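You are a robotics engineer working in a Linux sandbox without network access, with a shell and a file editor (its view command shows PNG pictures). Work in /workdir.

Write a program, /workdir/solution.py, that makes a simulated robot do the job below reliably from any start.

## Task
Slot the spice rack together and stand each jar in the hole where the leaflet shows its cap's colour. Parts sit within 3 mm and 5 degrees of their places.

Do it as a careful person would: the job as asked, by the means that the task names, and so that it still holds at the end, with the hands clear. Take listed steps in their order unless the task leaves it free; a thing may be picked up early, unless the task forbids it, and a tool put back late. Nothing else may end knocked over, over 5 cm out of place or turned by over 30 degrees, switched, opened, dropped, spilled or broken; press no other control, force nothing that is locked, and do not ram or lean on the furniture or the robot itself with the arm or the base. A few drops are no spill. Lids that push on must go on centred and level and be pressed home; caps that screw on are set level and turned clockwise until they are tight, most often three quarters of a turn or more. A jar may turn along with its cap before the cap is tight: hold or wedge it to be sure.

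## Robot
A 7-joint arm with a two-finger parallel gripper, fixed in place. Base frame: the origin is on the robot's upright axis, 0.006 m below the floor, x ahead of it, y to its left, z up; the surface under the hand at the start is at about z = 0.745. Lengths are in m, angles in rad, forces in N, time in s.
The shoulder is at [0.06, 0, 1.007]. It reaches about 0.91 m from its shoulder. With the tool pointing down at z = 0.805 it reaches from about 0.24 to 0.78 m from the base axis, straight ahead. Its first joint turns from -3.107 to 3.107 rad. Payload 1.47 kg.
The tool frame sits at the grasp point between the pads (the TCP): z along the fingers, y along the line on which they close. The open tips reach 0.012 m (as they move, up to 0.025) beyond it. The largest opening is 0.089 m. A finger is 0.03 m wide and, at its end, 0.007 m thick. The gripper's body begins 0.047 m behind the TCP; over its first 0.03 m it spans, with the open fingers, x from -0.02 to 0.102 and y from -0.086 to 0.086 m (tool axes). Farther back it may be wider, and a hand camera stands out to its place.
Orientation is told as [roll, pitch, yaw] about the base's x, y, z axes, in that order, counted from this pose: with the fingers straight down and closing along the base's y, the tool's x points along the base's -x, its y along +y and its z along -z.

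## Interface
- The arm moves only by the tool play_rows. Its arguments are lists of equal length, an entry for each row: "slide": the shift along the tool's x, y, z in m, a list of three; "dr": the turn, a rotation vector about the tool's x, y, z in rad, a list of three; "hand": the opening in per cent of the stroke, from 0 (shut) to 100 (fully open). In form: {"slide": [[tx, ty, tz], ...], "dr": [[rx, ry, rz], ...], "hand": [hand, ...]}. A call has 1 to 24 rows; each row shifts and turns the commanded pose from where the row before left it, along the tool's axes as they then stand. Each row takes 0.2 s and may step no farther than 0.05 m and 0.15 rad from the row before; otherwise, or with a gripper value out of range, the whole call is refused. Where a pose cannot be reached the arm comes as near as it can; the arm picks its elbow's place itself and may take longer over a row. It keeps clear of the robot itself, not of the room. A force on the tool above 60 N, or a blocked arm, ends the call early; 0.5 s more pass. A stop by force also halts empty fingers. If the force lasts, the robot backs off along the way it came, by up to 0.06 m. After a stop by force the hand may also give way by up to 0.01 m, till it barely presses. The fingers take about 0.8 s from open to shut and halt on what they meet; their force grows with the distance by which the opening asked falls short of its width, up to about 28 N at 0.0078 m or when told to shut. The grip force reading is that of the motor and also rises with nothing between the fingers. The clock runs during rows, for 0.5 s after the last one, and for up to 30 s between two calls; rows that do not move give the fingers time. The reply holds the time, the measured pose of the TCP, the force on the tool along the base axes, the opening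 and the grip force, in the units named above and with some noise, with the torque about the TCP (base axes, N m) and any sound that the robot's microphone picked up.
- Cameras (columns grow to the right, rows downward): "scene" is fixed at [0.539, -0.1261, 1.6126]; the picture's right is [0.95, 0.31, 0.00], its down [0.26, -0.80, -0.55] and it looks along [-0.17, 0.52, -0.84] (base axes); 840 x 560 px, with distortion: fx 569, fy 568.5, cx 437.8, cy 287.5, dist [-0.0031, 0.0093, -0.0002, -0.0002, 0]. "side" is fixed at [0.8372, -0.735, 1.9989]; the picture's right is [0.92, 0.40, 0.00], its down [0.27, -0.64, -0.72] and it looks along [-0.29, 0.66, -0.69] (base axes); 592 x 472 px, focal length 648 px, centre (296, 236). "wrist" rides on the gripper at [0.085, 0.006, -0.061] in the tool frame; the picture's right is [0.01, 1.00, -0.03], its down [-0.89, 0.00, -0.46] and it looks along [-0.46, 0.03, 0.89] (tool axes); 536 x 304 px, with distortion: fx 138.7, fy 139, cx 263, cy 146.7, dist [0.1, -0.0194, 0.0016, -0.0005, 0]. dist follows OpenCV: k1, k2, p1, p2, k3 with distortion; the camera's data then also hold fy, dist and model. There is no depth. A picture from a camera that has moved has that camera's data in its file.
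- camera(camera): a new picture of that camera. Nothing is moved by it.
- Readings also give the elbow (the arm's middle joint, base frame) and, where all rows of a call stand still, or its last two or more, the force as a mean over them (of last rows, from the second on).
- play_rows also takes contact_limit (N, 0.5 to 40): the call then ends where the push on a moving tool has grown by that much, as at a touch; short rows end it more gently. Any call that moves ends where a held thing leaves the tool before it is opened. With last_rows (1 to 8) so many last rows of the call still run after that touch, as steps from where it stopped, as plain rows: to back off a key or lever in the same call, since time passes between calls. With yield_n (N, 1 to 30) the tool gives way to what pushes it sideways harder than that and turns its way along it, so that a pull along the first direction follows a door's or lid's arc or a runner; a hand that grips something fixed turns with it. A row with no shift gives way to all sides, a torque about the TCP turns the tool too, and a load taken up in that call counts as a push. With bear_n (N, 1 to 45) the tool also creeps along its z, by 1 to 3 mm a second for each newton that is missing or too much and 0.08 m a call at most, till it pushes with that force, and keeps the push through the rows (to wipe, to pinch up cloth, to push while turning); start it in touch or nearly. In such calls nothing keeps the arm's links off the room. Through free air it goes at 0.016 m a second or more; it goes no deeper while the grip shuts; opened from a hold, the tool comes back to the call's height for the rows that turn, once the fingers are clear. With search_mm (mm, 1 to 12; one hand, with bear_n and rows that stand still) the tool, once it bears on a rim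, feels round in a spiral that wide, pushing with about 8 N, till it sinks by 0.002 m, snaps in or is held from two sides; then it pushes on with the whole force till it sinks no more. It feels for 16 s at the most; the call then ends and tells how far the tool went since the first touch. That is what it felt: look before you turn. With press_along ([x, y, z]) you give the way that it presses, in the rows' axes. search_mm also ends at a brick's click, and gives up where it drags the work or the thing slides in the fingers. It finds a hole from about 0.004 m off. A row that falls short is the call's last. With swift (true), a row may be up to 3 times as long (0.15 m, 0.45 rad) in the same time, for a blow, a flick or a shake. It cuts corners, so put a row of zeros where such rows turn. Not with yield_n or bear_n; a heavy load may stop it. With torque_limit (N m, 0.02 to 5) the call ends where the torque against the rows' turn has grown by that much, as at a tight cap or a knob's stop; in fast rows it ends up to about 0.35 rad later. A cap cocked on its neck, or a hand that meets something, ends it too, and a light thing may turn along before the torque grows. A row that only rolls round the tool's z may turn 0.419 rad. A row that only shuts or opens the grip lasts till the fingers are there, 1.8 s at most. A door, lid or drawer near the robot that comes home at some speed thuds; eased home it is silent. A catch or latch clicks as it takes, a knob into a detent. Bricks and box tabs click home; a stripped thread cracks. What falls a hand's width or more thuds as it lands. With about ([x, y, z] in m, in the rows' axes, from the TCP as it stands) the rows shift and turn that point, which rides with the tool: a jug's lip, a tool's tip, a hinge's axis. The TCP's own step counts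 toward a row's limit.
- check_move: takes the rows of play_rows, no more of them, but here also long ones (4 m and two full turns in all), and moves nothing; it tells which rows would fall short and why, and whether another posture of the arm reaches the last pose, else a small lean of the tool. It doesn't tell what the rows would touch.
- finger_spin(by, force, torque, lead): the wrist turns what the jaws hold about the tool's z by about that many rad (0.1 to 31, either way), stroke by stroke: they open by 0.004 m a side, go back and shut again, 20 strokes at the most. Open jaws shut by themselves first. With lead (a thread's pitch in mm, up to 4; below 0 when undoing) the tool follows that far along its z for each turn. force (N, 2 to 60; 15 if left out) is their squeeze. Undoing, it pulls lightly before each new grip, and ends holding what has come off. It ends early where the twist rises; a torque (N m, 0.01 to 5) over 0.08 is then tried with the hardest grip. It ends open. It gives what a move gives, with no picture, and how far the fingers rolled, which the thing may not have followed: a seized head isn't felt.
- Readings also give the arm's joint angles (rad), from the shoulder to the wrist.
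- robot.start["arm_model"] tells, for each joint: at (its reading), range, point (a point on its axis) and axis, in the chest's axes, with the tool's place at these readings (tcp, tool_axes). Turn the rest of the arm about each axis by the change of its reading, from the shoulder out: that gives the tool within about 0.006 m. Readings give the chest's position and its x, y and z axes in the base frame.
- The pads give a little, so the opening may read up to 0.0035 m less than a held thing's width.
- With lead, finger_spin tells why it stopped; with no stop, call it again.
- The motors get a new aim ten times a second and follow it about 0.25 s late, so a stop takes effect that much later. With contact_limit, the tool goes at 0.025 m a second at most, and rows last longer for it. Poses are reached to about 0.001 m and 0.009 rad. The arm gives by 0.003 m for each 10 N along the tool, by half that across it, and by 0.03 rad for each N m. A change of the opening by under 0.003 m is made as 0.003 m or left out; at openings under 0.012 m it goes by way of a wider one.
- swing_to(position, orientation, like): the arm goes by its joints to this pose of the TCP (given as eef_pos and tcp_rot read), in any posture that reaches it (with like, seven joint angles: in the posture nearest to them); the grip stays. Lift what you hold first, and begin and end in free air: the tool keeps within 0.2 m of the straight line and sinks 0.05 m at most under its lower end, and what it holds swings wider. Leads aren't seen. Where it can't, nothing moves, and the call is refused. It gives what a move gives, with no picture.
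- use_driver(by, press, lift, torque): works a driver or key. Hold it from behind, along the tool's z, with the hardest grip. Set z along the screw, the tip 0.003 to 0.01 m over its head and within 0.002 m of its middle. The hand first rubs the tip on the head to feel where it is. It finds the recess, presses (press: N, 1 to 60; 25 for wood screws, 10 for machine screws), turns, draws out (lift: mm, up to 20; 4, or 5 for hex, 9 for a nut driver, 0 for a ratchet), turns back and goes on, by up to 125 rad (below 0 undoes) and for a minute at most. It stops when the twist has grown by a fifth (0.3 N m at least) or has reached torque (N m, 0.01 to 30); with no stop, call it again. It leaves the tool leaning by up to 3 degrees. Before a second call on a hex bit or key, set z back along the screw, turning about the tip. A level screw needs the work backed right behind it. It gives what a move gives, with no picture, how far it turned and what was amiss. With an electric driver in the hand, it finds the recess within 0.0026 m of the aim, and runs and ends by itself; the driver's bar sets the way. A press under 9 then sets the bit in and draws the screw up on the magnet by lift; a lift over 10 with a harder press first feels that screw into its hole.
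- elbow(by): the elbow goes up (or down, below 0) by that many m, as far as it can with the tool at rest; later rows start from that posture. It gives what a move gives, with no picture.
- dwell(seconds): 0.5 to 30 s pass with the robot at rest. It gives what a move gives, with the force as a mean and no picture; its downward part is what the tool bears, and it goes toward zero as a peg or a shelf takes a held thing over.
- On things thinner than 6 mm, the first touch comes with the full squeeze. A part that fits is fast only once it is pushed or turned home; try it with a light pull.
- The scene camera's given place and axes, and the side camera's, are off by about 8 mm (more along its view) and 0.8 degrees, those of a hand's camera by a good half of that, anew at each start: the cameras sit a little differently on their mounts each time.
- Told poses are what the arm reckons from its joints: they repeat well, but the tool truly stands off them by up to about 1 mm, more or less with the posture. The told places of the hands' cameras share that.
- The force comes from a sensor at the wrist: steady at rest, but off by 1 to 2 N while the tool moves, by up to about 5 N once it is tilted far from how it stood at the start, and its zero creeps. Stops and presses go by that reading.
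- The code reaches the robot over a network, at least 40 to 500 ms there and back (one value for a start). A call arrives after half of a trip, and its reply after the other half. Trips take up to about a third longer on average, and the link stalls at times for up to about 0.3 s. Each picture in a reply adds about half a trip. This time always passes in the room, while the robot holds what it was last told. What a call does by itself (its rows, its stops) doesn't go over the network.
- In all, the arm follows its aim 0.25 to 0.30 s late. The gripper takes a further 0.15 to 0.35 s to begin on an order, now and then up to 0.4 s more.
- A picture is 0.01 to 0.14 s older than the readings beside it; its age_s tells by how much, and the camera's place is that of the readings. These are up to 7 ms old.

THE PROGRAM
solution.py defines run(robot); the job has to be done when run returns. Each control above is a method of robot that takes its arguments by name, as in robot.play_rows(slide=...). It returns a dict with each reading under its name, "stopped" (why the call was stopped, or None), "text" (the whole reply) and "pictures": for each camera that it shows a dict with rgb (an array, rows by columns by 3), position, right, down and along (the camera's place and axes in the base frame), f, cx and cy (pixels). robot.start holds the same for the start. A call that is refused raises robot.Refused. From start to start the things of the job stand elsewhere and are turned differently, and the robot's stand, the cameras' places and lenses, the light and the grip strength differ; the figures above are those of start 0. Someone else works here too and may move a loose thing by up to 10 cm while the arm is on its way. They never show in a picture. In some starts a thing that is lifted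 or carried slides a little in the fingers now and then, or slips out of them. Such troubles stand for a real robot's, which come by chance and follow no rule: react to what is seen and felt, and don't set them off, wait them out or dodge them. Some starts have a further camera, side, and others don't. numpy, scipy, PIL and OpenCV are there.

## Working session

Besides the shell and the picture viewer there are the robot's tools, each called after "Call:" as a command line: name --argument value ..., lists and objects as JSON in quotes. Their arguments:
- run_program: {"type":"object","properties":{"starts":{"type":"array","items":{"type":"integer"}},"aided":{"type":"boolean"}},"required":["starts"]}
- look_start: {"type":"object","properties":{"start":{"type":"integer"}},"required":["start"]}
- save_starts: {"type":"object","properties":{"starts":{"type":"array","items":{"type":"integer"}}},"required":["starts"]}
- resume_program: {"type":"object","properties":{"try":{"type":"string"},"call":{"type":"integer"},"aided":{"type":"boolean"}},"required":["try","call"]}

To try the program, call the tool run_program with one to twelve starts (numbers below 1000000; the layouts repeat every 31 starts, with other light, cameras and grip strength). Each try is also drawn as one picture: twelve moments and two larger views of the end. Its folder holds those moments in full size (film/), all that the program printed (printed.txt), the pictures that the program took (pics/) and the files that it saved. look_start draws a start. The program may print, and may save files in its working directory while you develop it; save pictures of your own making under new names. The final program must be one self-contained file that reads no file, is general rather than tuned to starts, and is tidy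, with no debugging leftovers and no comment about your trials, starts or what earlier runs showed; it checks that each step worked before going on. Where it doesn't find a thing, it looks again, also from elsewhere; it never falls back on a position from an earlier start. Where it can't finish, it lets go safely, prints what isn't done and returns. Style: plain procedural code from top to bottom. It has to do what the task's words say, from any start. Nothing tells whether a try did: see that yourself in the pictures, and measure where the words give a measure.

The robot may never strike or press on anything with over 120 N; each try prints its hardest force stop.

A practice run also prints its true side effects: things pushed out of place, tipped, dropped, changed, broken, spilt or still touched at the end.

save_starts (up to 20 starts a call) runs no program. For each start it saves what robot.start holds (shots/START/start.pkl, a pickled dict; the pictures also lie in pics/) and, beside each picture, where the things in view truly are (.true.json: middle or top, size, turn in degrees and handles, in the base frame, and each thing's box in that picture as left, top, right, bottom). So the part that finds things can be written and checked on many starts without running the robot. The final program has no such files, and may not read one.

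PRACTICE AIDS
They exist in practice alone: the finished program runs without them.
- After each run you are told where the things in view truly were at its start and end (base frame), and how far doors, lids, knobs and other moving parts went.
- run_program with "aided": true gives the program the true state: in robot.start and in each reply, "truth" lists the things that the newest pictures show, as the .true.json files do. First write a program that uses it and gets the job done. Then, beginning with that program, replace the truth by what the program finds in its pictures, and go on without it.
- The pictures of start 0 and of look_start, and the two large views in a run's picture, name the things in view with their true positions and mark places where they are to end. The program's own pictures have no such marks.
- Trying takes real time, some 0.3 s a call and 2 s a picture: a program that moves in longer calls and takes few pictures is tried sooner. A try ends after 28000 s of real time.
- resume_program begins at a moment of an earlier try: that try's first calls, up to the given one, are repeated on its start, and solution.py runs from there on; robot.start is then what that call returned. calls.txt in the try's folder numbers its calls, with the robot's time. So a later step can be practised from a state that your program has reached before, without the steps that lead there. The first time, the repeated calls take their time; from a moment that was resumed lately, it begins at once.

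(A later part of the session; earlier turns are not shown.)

View /workdir/v/a.png

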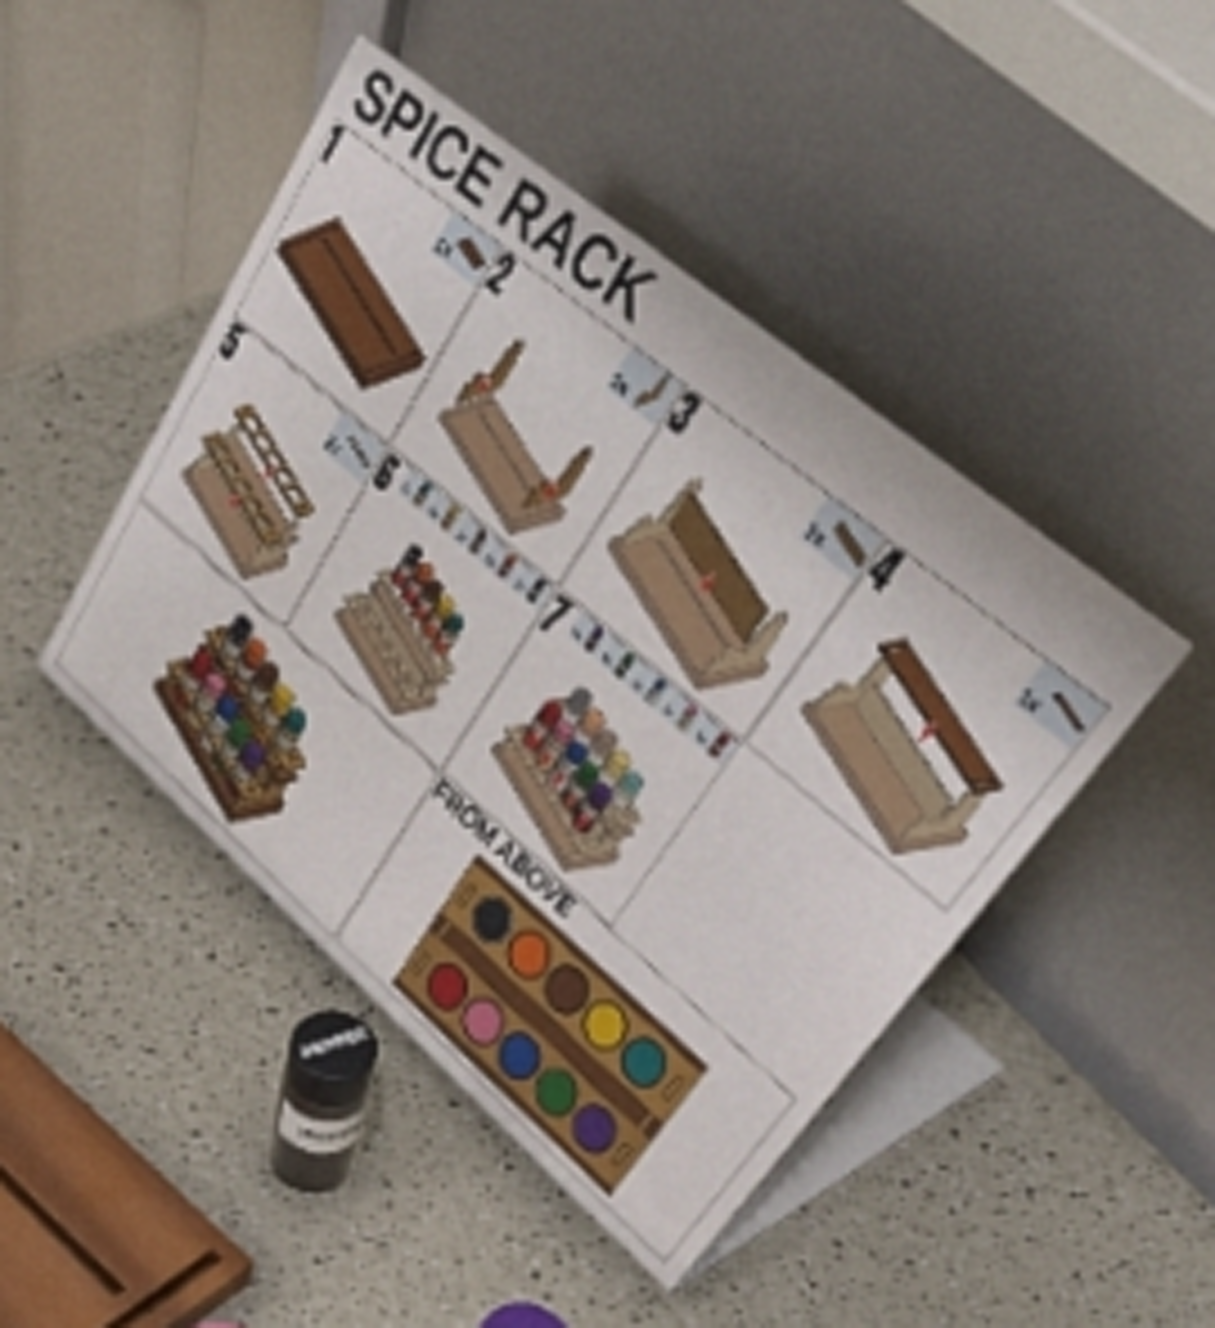

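View /workdir/v/b.png

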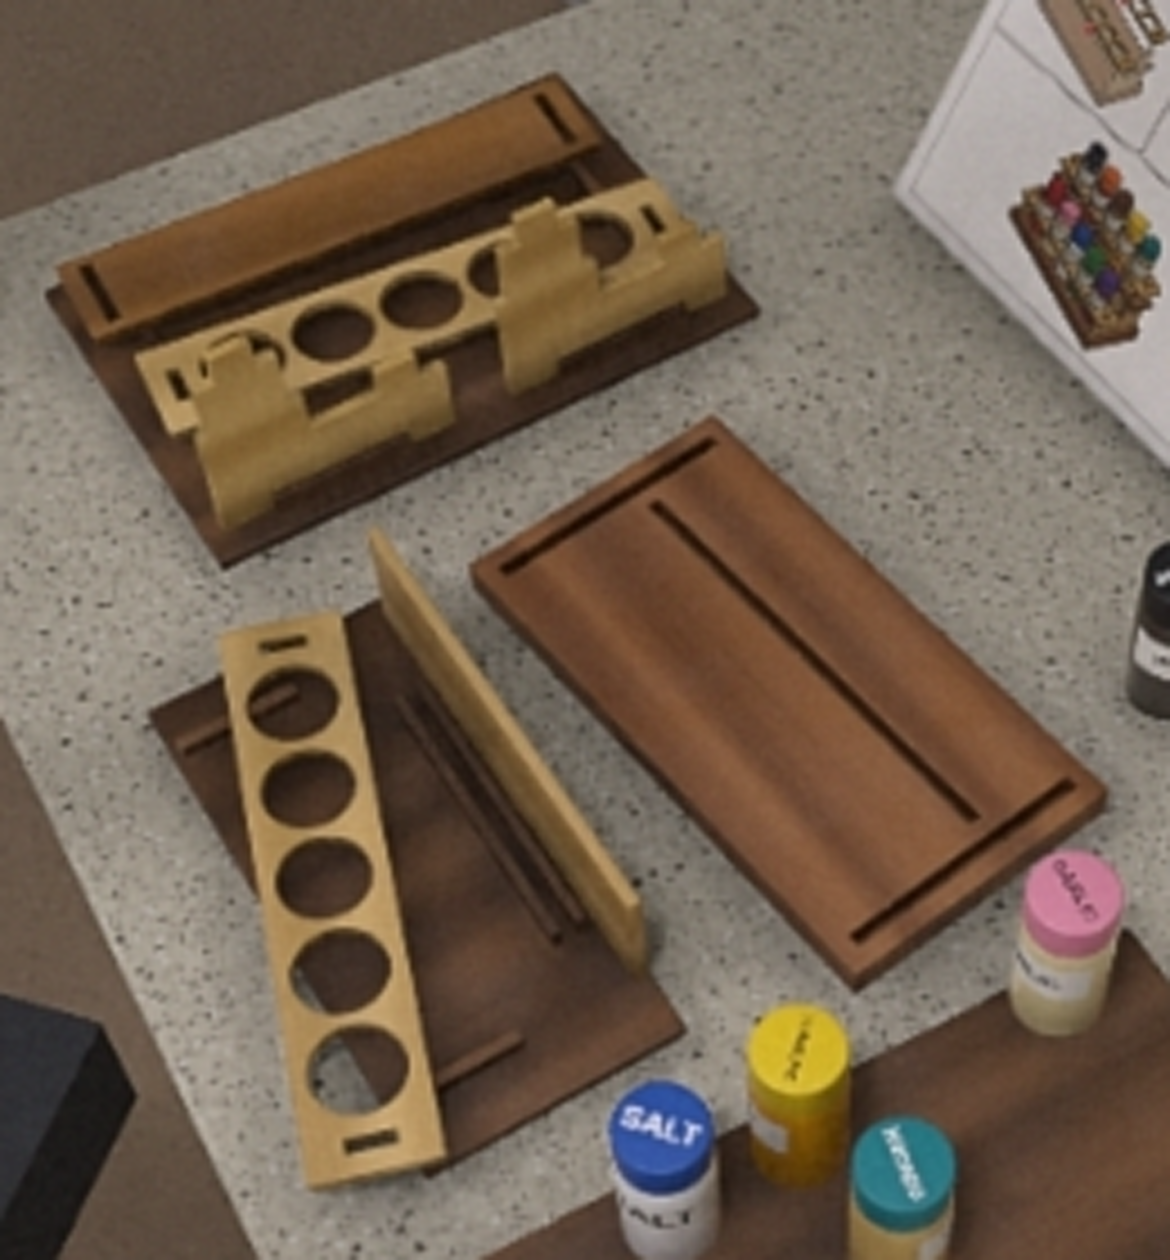

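View /workdir/v/m0.png

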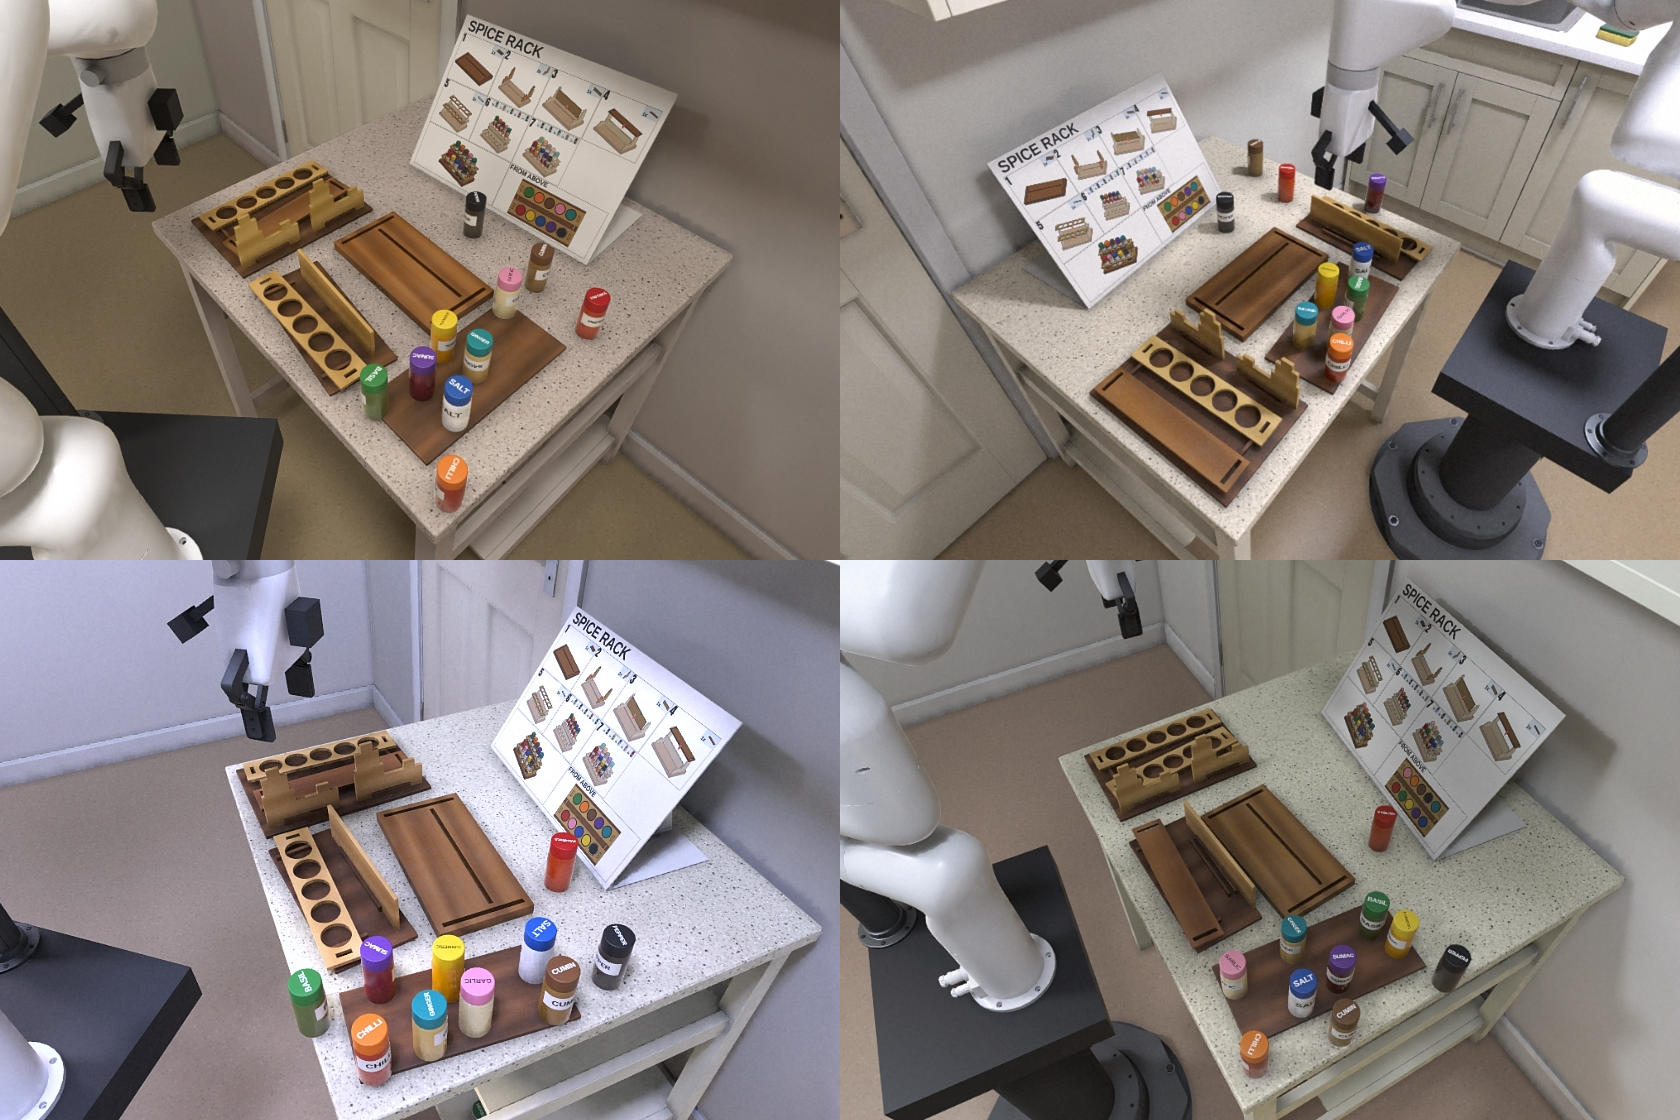

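View /workdir/v/m1.png

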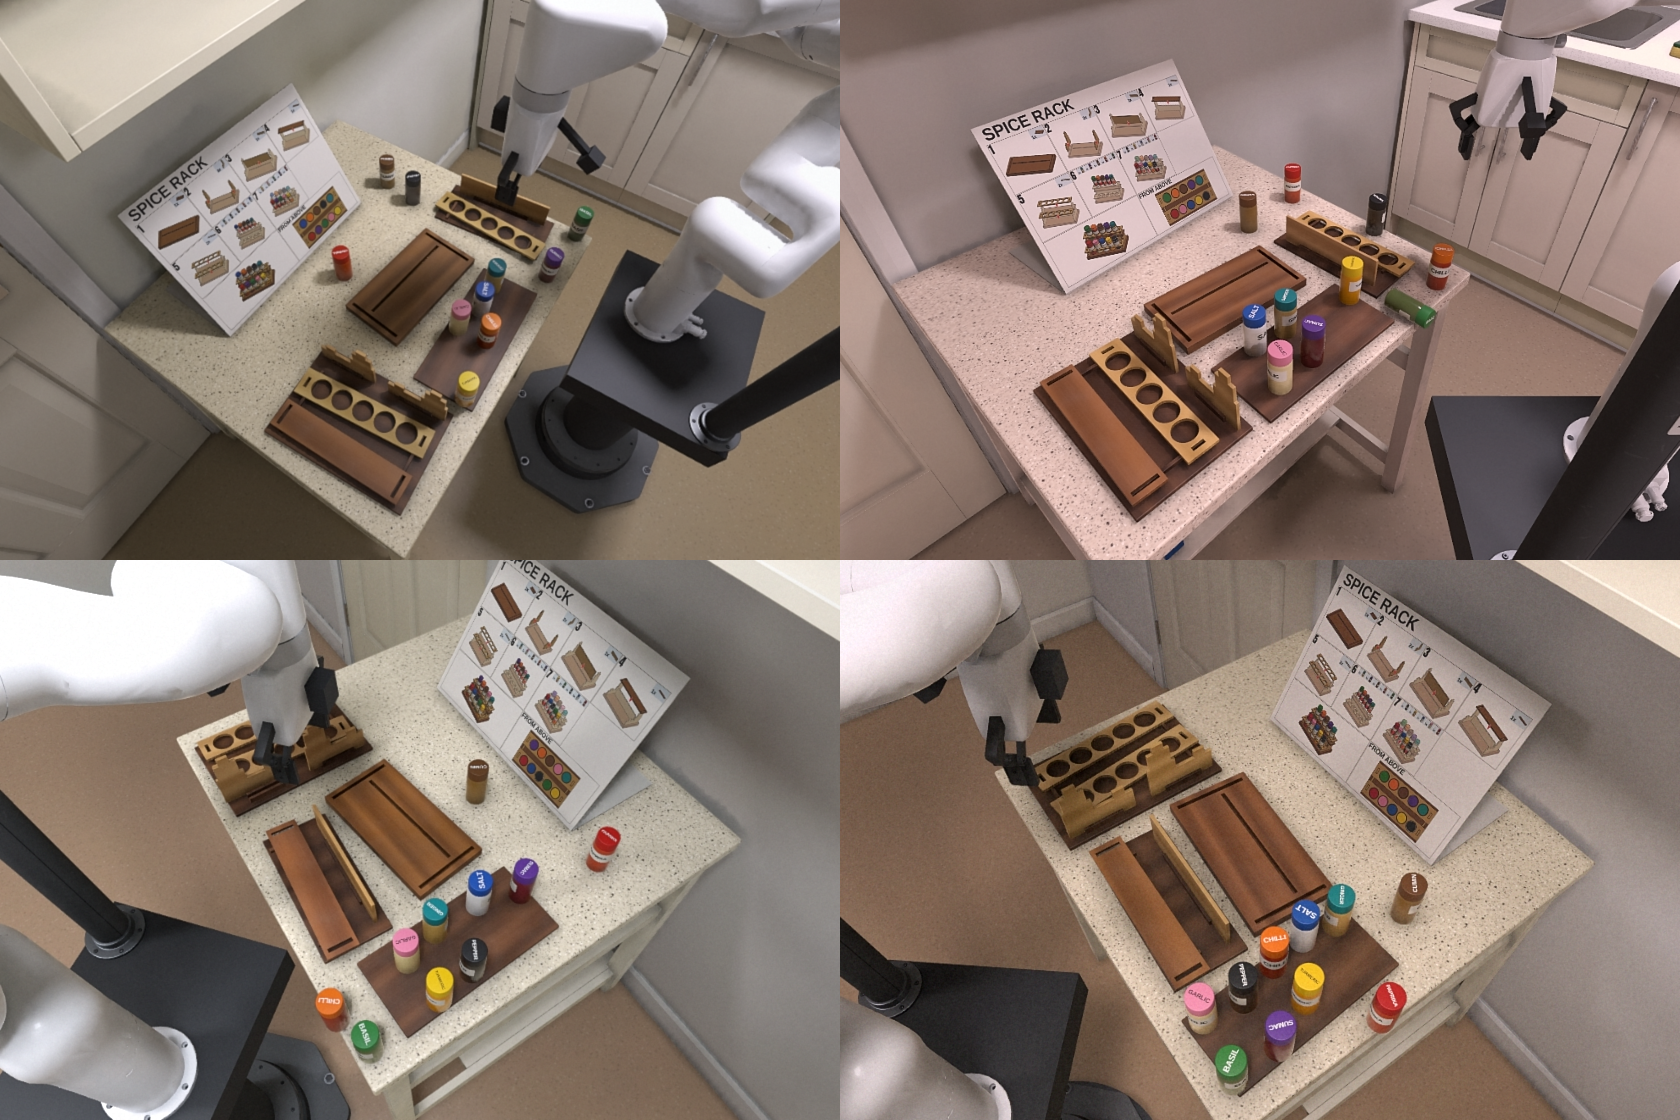

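View /workdir/v/m2.png

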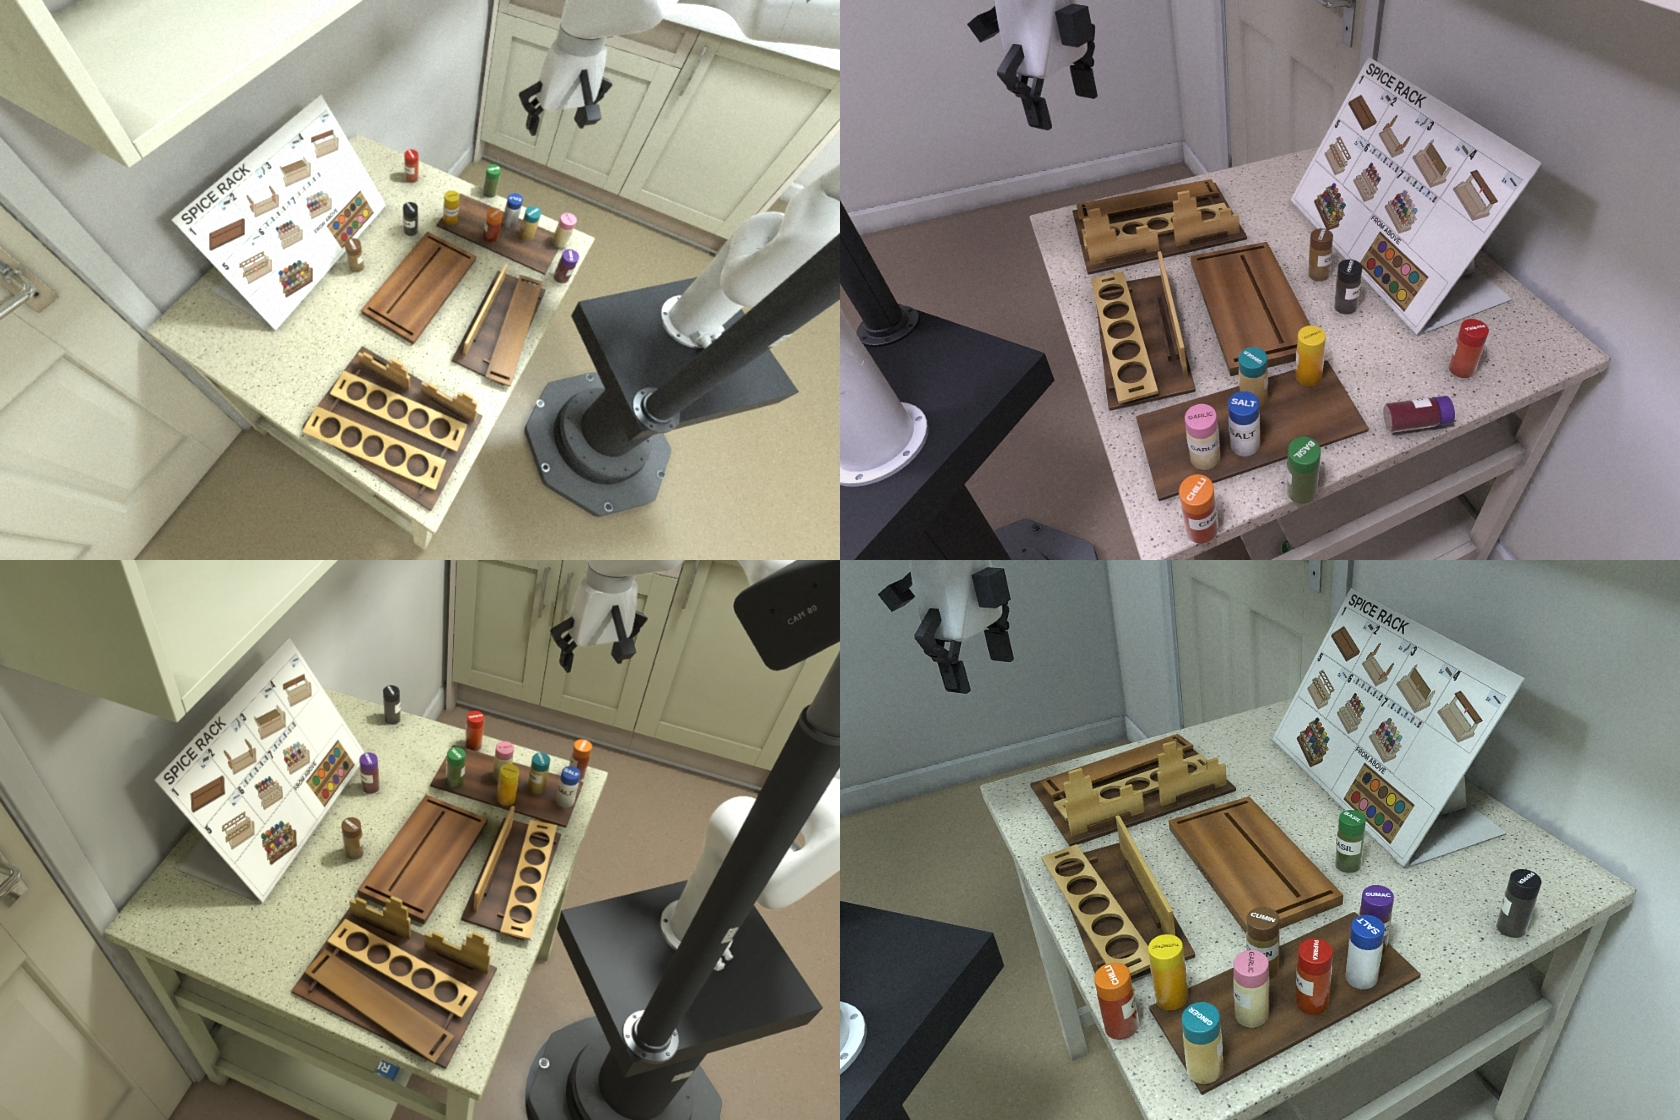

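```bash
cd /workdir; python3 - <<'E'
import json,pickle,numpy as np
for i in [0,1,2,3,4,5,6,7,8,9,10,11,13,14,15]:
    d=pickle.load(open(f'shots/{i}/start.pkl','rb'))
    print('==',i,d['eef_pos'],d['tcp_rot'],d['joint angles'],list(d['pictures']),d['pictures']['scene']['position'],d['pictures']['scene']['f'],d['pictures']['wrist']['f'],d['pictures']['wrist']['rgb'].shape)
    T=json.load(open(f'shots/{i}/pics/000_scene.true.json'))['things']
    print(len(T))
    for t in T[:8]:
        print('  ',t['name'],t['centre'],t['size'],t['yaw'],t['tilt'],t['foot_top_z'])
E
```

```text
== 0 [0.0383, 0.3922, 1.0596] [0.0, 0.0, -0.002] [1.623, -0.293, 0.002, 2.075, 0.0, 1.358, -1.515] ['scene', 'wrist', 'side'] [ 0.539  -0.1261  1.6126] 569.0 138.7 (304, 536, 3)
16
   spice rack foot [0.363, 0.431, 0.754] [0.249, 0.129, 0.017] -33.0 0 [0.745, 0.762]
   stepped side [0.149, 0.483, 0.802] [0.006, 0.111, 0.099] 140.0 0 [0.753, 0.852]
   jar holder [0.227, 0.288, 0.763] [0.249, 0.05, 0.006] -58.0 0 [0.76, 0.766]
   stepped side [0.238, 0.589, 0.802] [0.006, 0.111, 0.099] 140.0 0 [0.753, 0.852]
   jar holder [0.151, 0.575, 0.763] [0.249, 0.05, 0.006] -137.0 0 [0.76, 0.766]
   riser board [0.277, 0.354, 0.781] [0.203, 0.006, 0.057] 140.0 0 [0.753, 0.81]
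   step shelf [0.09, 0.619, 0.763] [0.249, 0.05, 0.006] -133.0 0 [0.76, 0.766]
   pepper jar [0.512, 0.482, 0.785] [0.035, 0.035, 0.079] 39.0 0 [0.745, 0.824]
== 1 [0.0072, 0.4043, 0.9961] [0.0, 0.0, 0.0] [1.677, -0.223, 0.021, 2.194, 0.005, 1.173, -1.445] ['scene', 'wrist', 'side'] [ 0.3509 -0.187   1.4553] 595.4 201.8 (304, 536, 3)
16
   spice rack foot [0.333, 0.508, 0.744] [0.257, 0.133, 0.017] -48.0 0 [0.736, 0.753]
   stepped side [0.092, 0.535, 0.794] [0.006, 0.114, 0.102] 133.0 0 [0.744, 0.845]
   jar holder [0.053, 0.687, 0.754] [0.257, 0.051, 0.006] -134.0 0 [0.751, 0.757]
   stepped side [0.196, 0.633, 0.794] [0.006, 0.114, 0.102] 133.0 0 [0.744, 0.845]
   jar holder [0.178, 0.37, 0.754] [0.257, 0.051, 0.006] -48.0 0 [0.751, 0.757]
   riser board [0.22, 0.405, 0.773] [0.21, 0.006, 0.059] 129.0 0 [0.744, 0.802]
   step shelf [0.108, 0.627, 0.754] [0.257, 0.051, 0.006] 50.0 0 [0.751, 0.757]
   basil jar [0.295, 0.236, 0.784] [0.036, 0.036, 0.081] -124.0 0 [0.743, 0.824]
== 2 [0.4436, 0.1311, 0.9825] [0.0, 0.0, -0.002] [1.655, -0.607, -1.11, 2.197, -0.56, 1.292, -2.34] ['scene', 'wrist', 'side'] [0.1046 0.7897 1.4708] 508.1 142.4 (304, 536, 3)
16
   spice rack foot [0.533, 0.229, 0.74] [0.272, 0.141, 0.018] -91.0 0 [0.731, 0.749]
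   stepped side [0.374, 0.419, 0.793] [0.006, 0.121, 0.108] 90.0 0 [0.739, 0.847]
   jar holder [0.437, -0.034, 0.75] [0.272, 0.054, 0.006] -2.0 0 [0.747, 0.753]
   stepped side [0.525, 0.418, 0.793] [0.006, 0.121, 0.108] 90.0 0 [0.739, 0.847]
   jar holder [0.454, 0.484, 0.75] [0.272, 0.054, 0.006] 1.0 0 [0.747, 0.753]
   riser board [0.452, 0.014, 0.77] [0.221, 0.006, 0.062] 176.0 0 [0.739, 0.801]
   step shelf [0.45, 0.566, 0.75] [0.272, 0.054, 0.006] -179.0 0 [0.747, 0.753]
   basil jar [0.343, 0.197, 0.782] [0.038, 0.038, 0.086] 106.0 0 [0.739, 0.825]
== 3 [0.2917, 0.3548, 1.0837] [0.0, 0.0, 0.0] [0.981, -0.185, 0.01, 1.904, 0.002, 1.422, -2.152] ['scene', 'wrist', 'side'] [ 0.6186 -0.1699  1.4347] 619.8 136.8 (304, 536, 3)
16
   spice rack foot [0.444, 0.514, 0.745] [0.288, 0.149, 0.019] -52.0 0 [0.735, 0.754]
   stepped side [0.178, 0.548, 0.801] [0.006, 0.128, 0.114] 133.0 0 [0.744, 0.858]
   jar holder [0.136, 0.712, 0.755] [0.288, 0.058, 0.006] 40.0 0 [0.752, 0.759]
   stepped side [0.295, 0.657, 0.801] [0.006, 0.128, 0.114] 133.0 0 [0.744, 0.858]
   jar holder [0.275, 0.383, 0.755] [0.288, 0.058, 0.006] -49.0 0 [0.752, 0.759]
   riser board [0.329, 0.436, 0.777] [0.235, 0.006, 0.066] 136.0 0 [0.744, 0.809]
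   step shelf [0.193, 0.649, 0.755] [0.288, 0.058, 0.006] -138.0 0 [0.752, 0.759]
   basil jar [0.359, 0.187, 0.781] [0.041, 0.041, 0.091] 136.0 0 [0.735, 0.826]
== 4 [0.3991, 0.3539, 1.0369] [-0.002, 0.0, 0.0] [0.799, 0.038, 0.009, 1.794, 0.0, 1.309, -2.335] ['scene', 'wrist', 'side'] [ 0.2194 -0.5131  1.5423] 596.9 160.4 (304, 536, 3)
16
   spice rack foot [0.51, 0.034, 0.742] [0.261, 0.135, 0.017] -81.0 0 [0.733, 0.751]
   stepped side [0.359, 0.236, 0.793] [0.006, 0.116, 0.103] 94.0 0 [0.741, 0.845]
   jar holder [0.423, 0.377, 0.752] [0.261, 0.052, 0.006] -175.0 0 [0.749, 0.755]
   stepped side [0.504, 0.245, 0.793] [0.006, 0.116, 0.103] 94.0 0 [0.741, 0.845]
   jar holder [0.428, 0.299, 0.752] [0.261, 0.052, 0.006] -169.0 0 [0.749, 0.755]
   riser board [0.414, 0.049, 0.771] [0.213, 0.006, 0.059] 98.0 0 [0.741, 0.801]
   step shelf [0.334, 0.044, 0.752] [0.261, 0.052, 0.006] -88.0 0 [0.749, 0.755]
   garlic jar [0.344, -0.167, 0.782] [0.037, 0.037, 0.082] -74.0 0 [0.741, 0.823]
== 5 [0.3738, 0.1168, 1.0581] [0.0, 0.0, 0.0] [1.192, -0.637, -0.613, 2.225, -0.351, 1.468, -2.426] ['scene', 'wrist', 'side'] [0.2241 0.6879 1.6232] 500.5 157.0 (304, 536, 3)
16
   spice rack foot [0.514, 0.203, 0.749] [0.257, 0.134, 0.017] -98.0 0 [0.741, 0.758]
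   stepped side [0.371, 0.418, 0.799] [0.006, 0.114, 0.102] 93.0 0 [0.748, 0.85]
   jar holder [0.442, 0.481, 0.759] [0.257, 0.051, 0.006] -175.0 0 [0.756, 0.762]
   stepped side [0.513, 0.424, 0.799] [0.006, 0.114, 0.102] 93.0 0 [0.748, 0.85]
   jar holder [0.449, -0.015, 0.759] [0.257, 0.051, 0.006] 175.0 0 [0.756, 0.762]
   riser board [0.45, -0.081, 0.778] [0.21, 0.006, 0.059] 3.0 0 [0.748, 0.807]
   step shelf [0.439, 0.557, 0.759] [0.257, 0.051, 0.006] 1.0 0 [0.756, 0.762]
   salt jar [0.365, 0.185, 0.789] [0.036, 0.036, 0.081] 107.0 0 [0.749, 0.83]
== 6 [0.4526, 0.0966, 0.9846] [0.0, 0.0, 0.0] [1.632, -0.696, -1.129, 2.189, -0.637, 1.347, -2.365] ['scene', 'wrist', 'side'] [-0.3589  0.4289  1.4038] 558.0 152.9 (304, 536, 3)
16
   spice rack foot [0.371, 0.527, 0.752] [0.252, 0.131, 0.017] -49.0 0 [0.743, 0.76]
   stepped side [0.138, 0.53, 0.801] [0.006, 0.112, 0.1] 134.0 0 [0.751, 0.85]
   jar holder [0.513, 0.301, 0.761] [0.252, 0.05, 0.006] -133.0 0 [0.758, 0.764]
   stepped side [0.238, 0.628, 0.801] [0.006, 0.112, 0.1] 134.0 0 [0.751, 0.85]
   jar holder [0.15, 0.62, 0.761] [0.252, 0.05, 0.006] 44.0 0 [0.758, 0.764]
   riser board [0.463, 0.347, 0.779] [0.205, 0.006, 0.057] -132.0 0 [0.751, 0.808]
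   step shelf [0.095, 0.678, 0.761] [0.252, 0.05, 0.006] 43.0 0 [0.758, 0.764]
   basil jar [0.328, 0.222, 0.761] [0.035, 0.035, 0.079] -44.0 90 [0.74, 0.781]
== 7 [0.176, 0.3781, 1.0259] [0.0, 0.0, 0.0] [1.288, -0.279, -0.012, 2.161, -0.003, 1.26, -1.866] ['scene', 'wrist', 'side'] [ 0.4771 -0.0503  1.5707] 575.8 123.1 (304, 536, 3)
16
   spice rack foot [0.262, 0.476, 0.752] [0.259, 0.135, 0.017] -33.0 0 [0.743, 0.76]
   stepped side [-0.011, 0.481, 0.802] [0.006, 0.115, 0.103] 138.0 0 [0.751, 0.854]
   jar holder [-0.055, 0.623, 0.761] [0.259, 0.052, 0.006] -131.0 0 [0.759, 0.764]
   stepped side [0.101, 0.591, 0.802] [0.006, 0.115, 0.103] 141.0 0 [0.751, 0.854]
   jar holder [0.005, 0.572, 0.761] [0.259, 0.052, 0.006] -134.0 0 [0.759, 0.764]
   riser board [0.203, 0.365, 0.78] [0.211, 0.006, 0.059] 137.0 0 [0.751, 0.81]
   step shelf [0.16, 0.32, 0.761] [0.259, 0.052, 0.006] -45.0 0 [0.759, 0.764]
   sumac jar [0.482, 0.401, 0.792] [0.037, 0.037, 0.082] -114.0 0 [0.751, 0.833]
== 8 [0.16, 0.3456, 1.0742] [0.0, 0.002, 0.0] [1.26, -0.403, 0.023, 2.128, 0.01, 1.417, -1.862] ['scene', 'wrist', 'side'] [ 0.4399 -0.1398  1.5962] 631.1 139.0 (304, 536, 3)
16
   spice rack foot [0.392, 0.448, 0.745] [0.281, 0.145, 0.019] -56.0 0 [0.736, 0.754]
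   stepped side [0.145, 0.489, 0.8] [0.006, 0.125, 0.111] 129.0 0 [0.744, 0.855]
   jar holder [0.112, 0.655, 0.755] [0.281, 0.056, 0.006] -135.0 0 [0.752, 0.759]
   stepped side [0.266, 0.587, 0.8] [0.006, 0.125, 0.111] 129.0 0 [0.744, 0.855]
   jar holder [0.169, 0.591, 0.755] [0.281, 0.056, 0.006] -134.0 0 [0.752, 0.759]
   riser board [0.307, 0.367, 0.776] [0.229, 0.006, 0.064] 127.0 0 [0.744, 0.808]
   step shelf [0.246, 0.322, 0.755] [0.281, 0.056, 0.006] 128.0 0 [0.752, 0.759]
   basil jar [0.397, 0.08, 0.787] [0.039, 0.039, 0.088] 69.0 0 [0.743, 0.832]
== 9 [0.3773, 0.268, 1.0636] [-0.001, -0.002, 0.003] [0.763, -0.218, -0.054, 1.993, -0.014, 1.365, -2.431] ['scene', 'wrist', 'side'] [-0.2992  0.6813  1.6419] 465.3 150.3 (304, 536, 3)
16
   spice rack foot [0.28, 0.551, 0.752] [0.264, 0.137, 0.018] -46.0 0 [0.744, 0.761]
   stepped side [-0.004, 0.564, 0.804] [0.006, 0.117, 0.104] 135.0 0 [0.752, 0.856]
   jar holder [-0.051, 0.717, 0.762] [0.264, 0.053, 0.006] 55.0 0 [0.759, 0.765]
   stepped side [0.084, 0.671, 0.804] [0.006, 0.117, 0.104] 136.0 0 [0.752, 0.856]
   jar holder [0.006, 0.66, 0.762] [0.264, 0.053, 0.006] 53.0 0 [0.759, 0.765]
   riser board [0.17, 0.436, 0.782] [0.215, 0.006, 0.06] 140.0 0 [0.752, 0.812]
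   step shelf [0.124, 0.382, 0.762] [0.264, 0.053, 0.006] -35.0 0 [0.759, 0.765]
   salt jar [0.41, 0.296, 0.793] [0.037, 0.037, 0.083] 60.0 0 [0.752, 0.835]
== 10 [0.19, 0.3511, 1.0879] [0.0, 0.0, 0.0] [1.236, -0.351, -0.016, 2.046, -0.005, 1.447, -1.922] ['scene', 'wrist', 'side'] [ 0.7165 -0.2368  1.424 ] 603.4 156.9 (304, 536, 3)
16
   spice rack foot [0.414, 0.425, 0.758] [0.272, 0.141, 0.018] -50.0 0 [0.749, 0.767]
   stepped side [0.163, 0.45, 0.811] [0.006, 0.121, 0.108] 133.0 0 [0.757, 0.865]
   jar holder [0.262, 0.281, 0.768] [0.272, 0.054, 0.006] 132.0 0 [0.765, 0.771]
   stepped side [0.273, 0.553, 0.811] [0.006, 0.121, 0.108] 133.0 0 [0.757, 0.865]
   jar holder [0.175, 0.544, 0.768] [0.272, 0.054, 0.006] -139.0 0 [0.765, 0.771]
   riser board [0.324, 0.331, 0.788] [0.222, 0.006, 0.062] 128.0 0 [0.757, 0.819]
   step shelf [0.115, 0.611, 0.768] [0.272, 0.054, 0.006] -138.0 0 [0.765, 0.771]
   sumac jar [0.713, 0.297, 0.768] [0.038, 0.038, 0.086] -58.0 90 [0.745, 0.791]
== 11 [0.454, 0.0895, 1.0628] [0.0, 0.0, -0.006] [1.627, -0.677, -1.026, 1.993, -0.565, 1.546, -2.405] ['scene', 'wrist', 'side'] [-0.4727  0.6435  1.8374] 719.9 190.2 (304, 536, 3)
16
   spice rack foot [0.348, 0.422, 0.744] [0.27, 0.14, 0.018] -43.0 0 [0.735, 0.753]
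   stepped side [0.116, 0.43, 0.797] [0.006, 0.12, 0.107] 137.0 0 [0.743, 0.85]
   jar holder [0.242, 0.248, 0.754] [0.27, 0.054, 0.006] 148.0 0 [0.751, 0.757]
   stepped side [0.218, 0.54, 0.797] [0.006, 0.12, 0.107] 137.0 0 [0.743, 0.85]
   jar holder [0.122, 0.527, 0.754] [0.27, 0.054, 0.006] 43.0 0 [0.751, 0.757]
   riser board [0.286, 0.304, 0.774] [0.22, 0.006, 0.061] 143.0 0 [0.743, 0.805]
   step shelf [0.065, 0.581, 0.754] [0.27, 0.054, 0.006] -141.0 0 [0.751, 0.757]
   basil jar [0.519, 0.31, 0.785] [0.038, 0.038, 0.085] 18.0 0 [0.743, 0.828]
== 13 [0.1234, 0.3743, 1.0424] [0.0, 0.0, 0.0] [1.401, -0.337, 0.0, 2.162, 0.0, 1.316, -1.74] ['scene', 'wrist', 'side'] [ 0.6687 -0.3195  1.3804] 681.2 191.6 (304, 536, 3)
16
   spice rack foot [0.455, 0.429, 0.758] [0.272, 0.141, 0.018] -47.0 0 [0.749, 0.767]
   stepped side [0.218, 0.463, 0.811] [0.006, 0.121, 0.108] 137.0 0 [0.757, 0.865]
   jar holder [0.286, 0.273, 0.768] [0.272, 0.054, 0.006] -43.0 0 [0.765, 0.771]
   stepped side [0.321, 0.572, 0.811] [0.006, 0.121, 0.108] 137.0 0 [0.757, 0.865]
   jar holder [0.227, 0.56, 0.768] [0.272, 0.054, 0.006] -131.0 0 [0.765, 0.771]
   riser board [0.338, 0.322, 0.788] [0.221, 0.006, 0.062] 131.0 0 [0.757, 0.819]
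   step shelf [0.168, 0.617, 0.768] [0.272, 0.054, 0.006] 52.0 0 [0.765, 0.771]
   pepper jar [0.819, 0.387, 0.792] [0.038, 0.038, 0.086] -126.0 0 [0.749, 0.835]
== 14 [0.1413, 0.3733, 1.0246] [0.0, 0.0, 0.002] [1.363, -0.326, -0.007, 2.204, -0.003, 1.262, -1.784] ['scene', 'wrist', 'side'] [ 0.4053 -0.2237  1.5662] 618.8 123.6 (304, 536, 3)
16
   spice rack foot [0.32, 0.459, 0.748] [0.262, 0.136, 0.017] -46.0 0 [0.739, 0.757]
   stepped side [0.095, 0.49, 0.799] [0.006, 0.116, 0.104] 141.0 0 [0.747, 0.851]
   jar holder [0.03, 0.635, 0.758] [0.262, 0.052, 0.006] 44.0 0 [0.755, 0.761]
   stepped side [0.188, 0.603, 0.799] [0.006, 0.116, 0.104] 141.0 0 [0.747, 0.851]
   jar holder [0.098, 0.587, 0.758] [0.262, 0.052, 0.006] -130.0 0 [0.755, 0.761]
   riser board [0.235, 0.356, 0.777] [0.213, 0.006, 0.06] 145.0 0 [0.747, 0.807]
   step shelf [0.196, 0.306, 0.758] [0.262, 0.052, 0.006] 135.0 0 [0.755, 0.761]
   basil jar [0.397, 0.186, 0.789] [0.037, 0.037, 0.082] 79.0 0 [0.747, 0.83]
== 15 [0.4305, 0.101, 1.0332] [0.0, 0.0, 0.0] [1.55, -0.7, -0.967, 2.14, -0.562, 1.466, -2.363] ['scene', 'wrist', 'side'] [-0.1647  1.0451  1.5466] 769.8 180.8 (304, 536, 3)
16
   spice rack foot [0.497, 0.167, 0.749] [0.291, 0.151, 0.019] -86.0 0 [0.74, 0.759]
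   stepped side [0.317, 0.335, 0.806] [0.006, 0.129, 0.115] 94.0 0 [0.748, 0.864]
   jar holder [0.282, 0.146, 0.76] [0.291, 0.058, 0.006] 105.0 0 [0.757, 0.763]
   stepped side [0.478, 0.345, 0.806] [0.006, 0.129, 0.115] 94.0 0 [0.748, 0.864]
   jar holder [0.396, 0.406, 0.76] [0.291, 0.058, 0.006] -176.0 0 [0.757, 0.763]
   riser board [0.371, 0.134, 0.782] [0.237, 0.006, 0.066] 99.0 0 [0.748, 0.815]
   step shelf [0.389, 0.49, 0.76] [0.291, 0.058, 0.006] 6.0 0 [0.757, 0.763]
   sumac jar [0.639, 0.124, 0.786] [0.041, 0.041, 0.092] 57.0 0 [0.74, 0.831]
```

```bash
cd /workdir; mkdir -p exp; cat > exp/e1.py <<'E'
import numpy as np, pickle, time
from scipy.spatial.transform import Rotation as Rot
R0=np.diag([-1.,1,-1])
def pose(r):
    return np.array(r['eef_pos']), Rot.from_euler('xyz',r['tcp_rot']).as_matrix()@R0
S={}
def go(robot,p,R,hand=100,**kw):
    p0,Ra=pose(S['r'])
    rv=Rot.from_matrix(Ra.T@R).as_rotvec()
    n=int(max(1,np.ceil(np.linalg.norm(p-p0)/0.04),np.ceil(np.linalg.norm(rv)/0.14)))
    sl=[];dr=[]
    for i in range(n):
        Ri=Ra@Rot.from_rotvec(rv*i/n).as_matrix()
        sl.append((Ri.T@(p-p0)/n).tolist()); dr.append((rv/n).tolist())
    for k in range(0,n,24):
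        S['r']=robot.play_rows(slide=sl[k:k+24],dr=dr[k:k+24],hand=[hand]*len(sl[k:k+24]),**kw)
    p1,R1=pose(S['r'])
    print('go',np.round(p,4),'err',np.round((p1-p)*1000,2),np.round(Rot.from_matrix(R1@R.T).as_rotvec(),4),S['r']['stopped'],S['r']['time'],S['r']['joint angles'],list(S['r'].get('pictures',{})))
def Rt(heading,tilt=0):
    # heading: direction of tool x ; tilt about tool y
    return Rot.from_euler('z',heading-np.pi).as_matrix()@R0@Rot.from_euler('y',tilt).as_matrix()
def run(robot):
    S['r']=robot.start
    print(dir(robot))
    T=robot.start['truth']
    print(T)
    log=[]
    def shot(tag,cam='wrist'):
        r=robot.camera(camera=cam)
        log.append((tag,r))
    def view(c,heading,dist,tilt=0.48,hand=100):
        R=Rt(heading,tilt)
        al=R@np.array([-0.46,0,0.89])
        pc=np.array(c)-al*dist
        p=pc-R@np.array([0.085,0,-0.061])
        go(robot,p,R,hand)
        shot('v')
    g=lambda n:[t for t in T if t['name']==n]
    foot=g('spice rack foot')[0]['centre']
    go(robot,np.array(S['r']['eef_pos']),Rt(2.4))
    print(S['r']['text'])
    for h in [2.4,1.6,0.8,0.0,-0.8,-1.6]:
        view(foot,h,0.26,0.0)
        view(foot,h,0.25,0.48)
    print(log[-1][1]['text'], log[-1][1].keys())
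    shot('s','scene')
    view(foot,-0.576,0.14,0.48)
    view(foot,1.0,0.25,0.0)
    for s in g('stepped side'):
        view(s['centre'],1.0,0.22,0.0)
        view(s['centre'],2.44,0.16,0.0)
        view(s['centre'],2.44,0.13,-0.5)
        view(s['centre'],2.44,0.22,0.0)
    view(g('step shelf')[0]['centre'],2.44,0.22,0.48)
    view(foot,1.0,0.3,0.0)
    view(g('riser board')[0]['centre'],0.87,0.14,-0.4)
    view(g('jar holder')[0]['centre'],0.6,0.19,0.48)
    view(foot,1.0,0.3,0.0)
    for hand in [75,50,25,0]:
        view(foot,1.0,0.3,0.0,hand)
        robot.dwell(seconds=1)
        shot('h');shot('s','scene')
    pickle.dump(log,open('log.pkl','wb'))
E
cp exp/e1.py solution.py
```

```text
(no output)
```

Call:
run_program --starts '[0]' --aided true

```text
start 0: the program ran to its end; ended at 77 s after 76 calls; force stops 0; side effects: none; picture: runs/002_start0/film.png
truly, at the start (base frame, m): spice rack foot middle [0.363, 0.431, 0.754], turned -33.0 degrees; stepped side middle [0.149, 0.483, 0.802], turned 140.0 degrees; jar holder middle [0.227, 0.288, 0.763], turned -58.0 degrees; stepped side middle [0.238, 0.589, 0.802], turned 140.0 degrees; jar holder middle [0.151, 0.575, 0.763], turned -137.0 degrees; riser board middle [0.277, 0.354, 0.781], turned 140.0 degrees; step shelf middle [0.09, 0.619, 0.763], turned -133.0 degrees; pepper jar middle [0.512, 0.482, 0.785], turned 39.0 degrees; chilli jar middle [0.467, 0.048, 0.785], turned -75.0 degrees; cumin jar middle [0.447, 0.135, 0.793], turned 73.0 degrees; turmeric jar middle [0.431, 0.24, 0.793], turned -87.0 degrees; ginger jar middle [0.476, 0.211, 0.793], turned 127.0 degrees; paprika jar middle [0.668, 0.288, 0.785], turned -24.0 degrees; garlic jar middle [0.505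, 0.327, 0.793], turned -47.0 degrees; salt jar middle [0.396, 0.199, 0.793], turned -2.0 degrees; basil jar middle [0.341, 0.112, 0.785], turned 62.0 degrees
truly, at the end (base frame, m): spice rack foot middle [0.363, 0.431, 0.754], turned -33.0 degrees; stepped side middle [0.149, 0.483, 0.802], turned 140.0 degrees; jar holder middle [0.227, 0.288, 0.763], turned -58.0 degrees; stepped side middle [0.238, 0.589, 0.802], turned 140.0 degrees; jar holder middle [0.151, 0.575, 0.763], turned -137.0 degrees; riser board middle [0.277, 0.354, 0.781], turned 140.0 degrees; step shelf middle [0.09, 0.619, 0.763], turned -133.0 degrees; pepper jar middle [0.512, 0.482, 0.785], turned 39.0 degrees; chilli jar middle [0.467, 0.048, 0.785], turned -75.0 degrees; cumin jar middle [0.447, 0.135, 0.793], turned 73.0 degrees; turmeric jar middle [0.431, 0.24, 0.793], turned -87.0 degrees; ginger jar middle [0.476, 0.211, 0.793], turned 127.0 degrees; paprika jar middle [0.668, 0.288, 0.785], turned -24.0 degrees; garlic jar middle [0.505, 0.327, 0.793], turned -47.0 degrees; salt jar middle [0.396, 0.199, 0.793], turned -2.0 degrees; basil jar middle [0.341, 0.112, 0.785], turned 62.0 degrees
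go [0.3792 0.4562 0.9155] err [ 0.59 -0.94  0.1 ] [ 0.0053 -0.001   0.0016] None 33.5 [1.058, 0.33, -0.113, 1.77, 0.045, 1.038, -0.075] []
go [0.1578 0.4966 0.9368] err [-0.25  0.57 -0.2 ] [-0.0044  0.0005 -0.0034] None 35.5 [1.3, 0.152, 0.08, 1.944, -0.016, 1.049, 0.391] []
go [0.1577 0.4756 0.8834] err [0.49 0.66 0.7 ] [ 0.0002 -0.0028  0.0066] None 38.5 [1.271, 0.154, 0.099, 2.107, -0.023, 0.881, -1.061] []
go [0.1459 0.4857 0.8621] err [ 0.04 -0.05  0.31] [ 0.004   0.0006 -0.006 ] None 40.1 [1.484, 0.436, 0.093, 1.778, -0.428, 1.295, -0.665] []
go [0.1366 0.4935 0.9368] err [-1.03  0.24 -0.3 ] [ 0.0025 -0.0048  0.0016] None 41.7 [1.279, 0.127, 0.147, 1.981, -0.026, 1.033, -1.002] []
go [0.2468 0.6026 0.9368] err [ 1.35 -0.33 -1.8 ] [-0.0049  0.0091 -0.0034] None 44.7 [1.328, 0.597, -0.091, 1.307, 0.061, 1.248, 0.237] []
go [0.2467 0.5816 0.8834] err [-0.21 -0.34  0.7 ] [ 0.0038 -0.0032 -0.0004] None 47.7 [1.15, 0.55, 0.141, 1.534, -0.087, 1.059, -1.127] []
go [0.2349 0.5917 0.8621] err [ 0.04  0.75 -0.29] [-0.0033 -0.0012  0.0026] None 49.6 [1.44, 0.857, 0.002, 1.103, -0.419, 1.48, -0.899] []
go [0.2256 0.5995 0.9368] err [ 0.37 -0.96  0.5 ] [ 0.      0.     -0.0004] None 51.4 [1.178, 0.552, 0.168, 1.379, -0.093, 1.218, -1.087] []
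go [0.1266 0.5881 0.89  ] err [-0.07  0.1   0.35] [0.0006 0.0008 0.0036] None 53.1 [1.004, 0.38, 0.374, 1.904, 0.457, 0.707, -1.429] []
go [0.3916 0.4756 0.96  ] err [-0.54 -0.4  -0.3 ] [ 0.0017 -0.0047 -0.0054] None 56.2 [1.0, 0.372, -0.044, 1.578, 0.014, 1.189, -0.04] []
go [0.2807 0.3584 0.8476] err [-0.84 -0.93  0.5 ] [0.0041 0.0049 0.0019] None 58.0 [1.068, 0.297, -0.084, 1.991, 0.079, 1.251, 0.072] []
go [0.1876 0.261  0.86  ] err [ 1.04  0.78 -0.09] [-0.0026  0.0006  0.0017] None 60.2 [1.028, -0.764, 0.274, 3.143, -0.279, 0.374, 0.906] []
go [0.3916 0.4756 0.96  ] err [-0.84 -0.1  -0.8 ] [-0.0044  0.0005 -0.0014] None 62.9 [0.993, 0.379, -0.035, 1.567, 0.012, 1.199, -0.044] []
go [0.3916 0.4756 0.96  ] err [ 0.16  0.   -0.1 ] [-0.005  -0.0004 -0.0014] None 64.4 [0.991, 0.38, -0.037, 1.564, 0.01, 1.201, -0.044] []
go [0.3916 0.4756 0.96  ] err [0.46 0.   0.  ] [ 0.0041  0.0009 -0.0014] None 68.0 [0.988, 0.377, -0.035, 1.571, 0.017, 1.192, -0.049] []
go [0.3916 0.4756 0.96  ] err [0.46 0.   0.1 ] [0.0055 0.0012 0.0076] None 71.5 [0.988, 0.377, -0.033, 1.571, 0.017, 1.192, -0.058] []
go [0.3916 0.4756 0.96  ] err [-0.54 -0.3   0.2 ] [-0.0055 -0.0012 -0.0014] None 75.0 [0.993, 0.379, -0.035, 1.566, 0.01, 1.199, -0.042] []
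```

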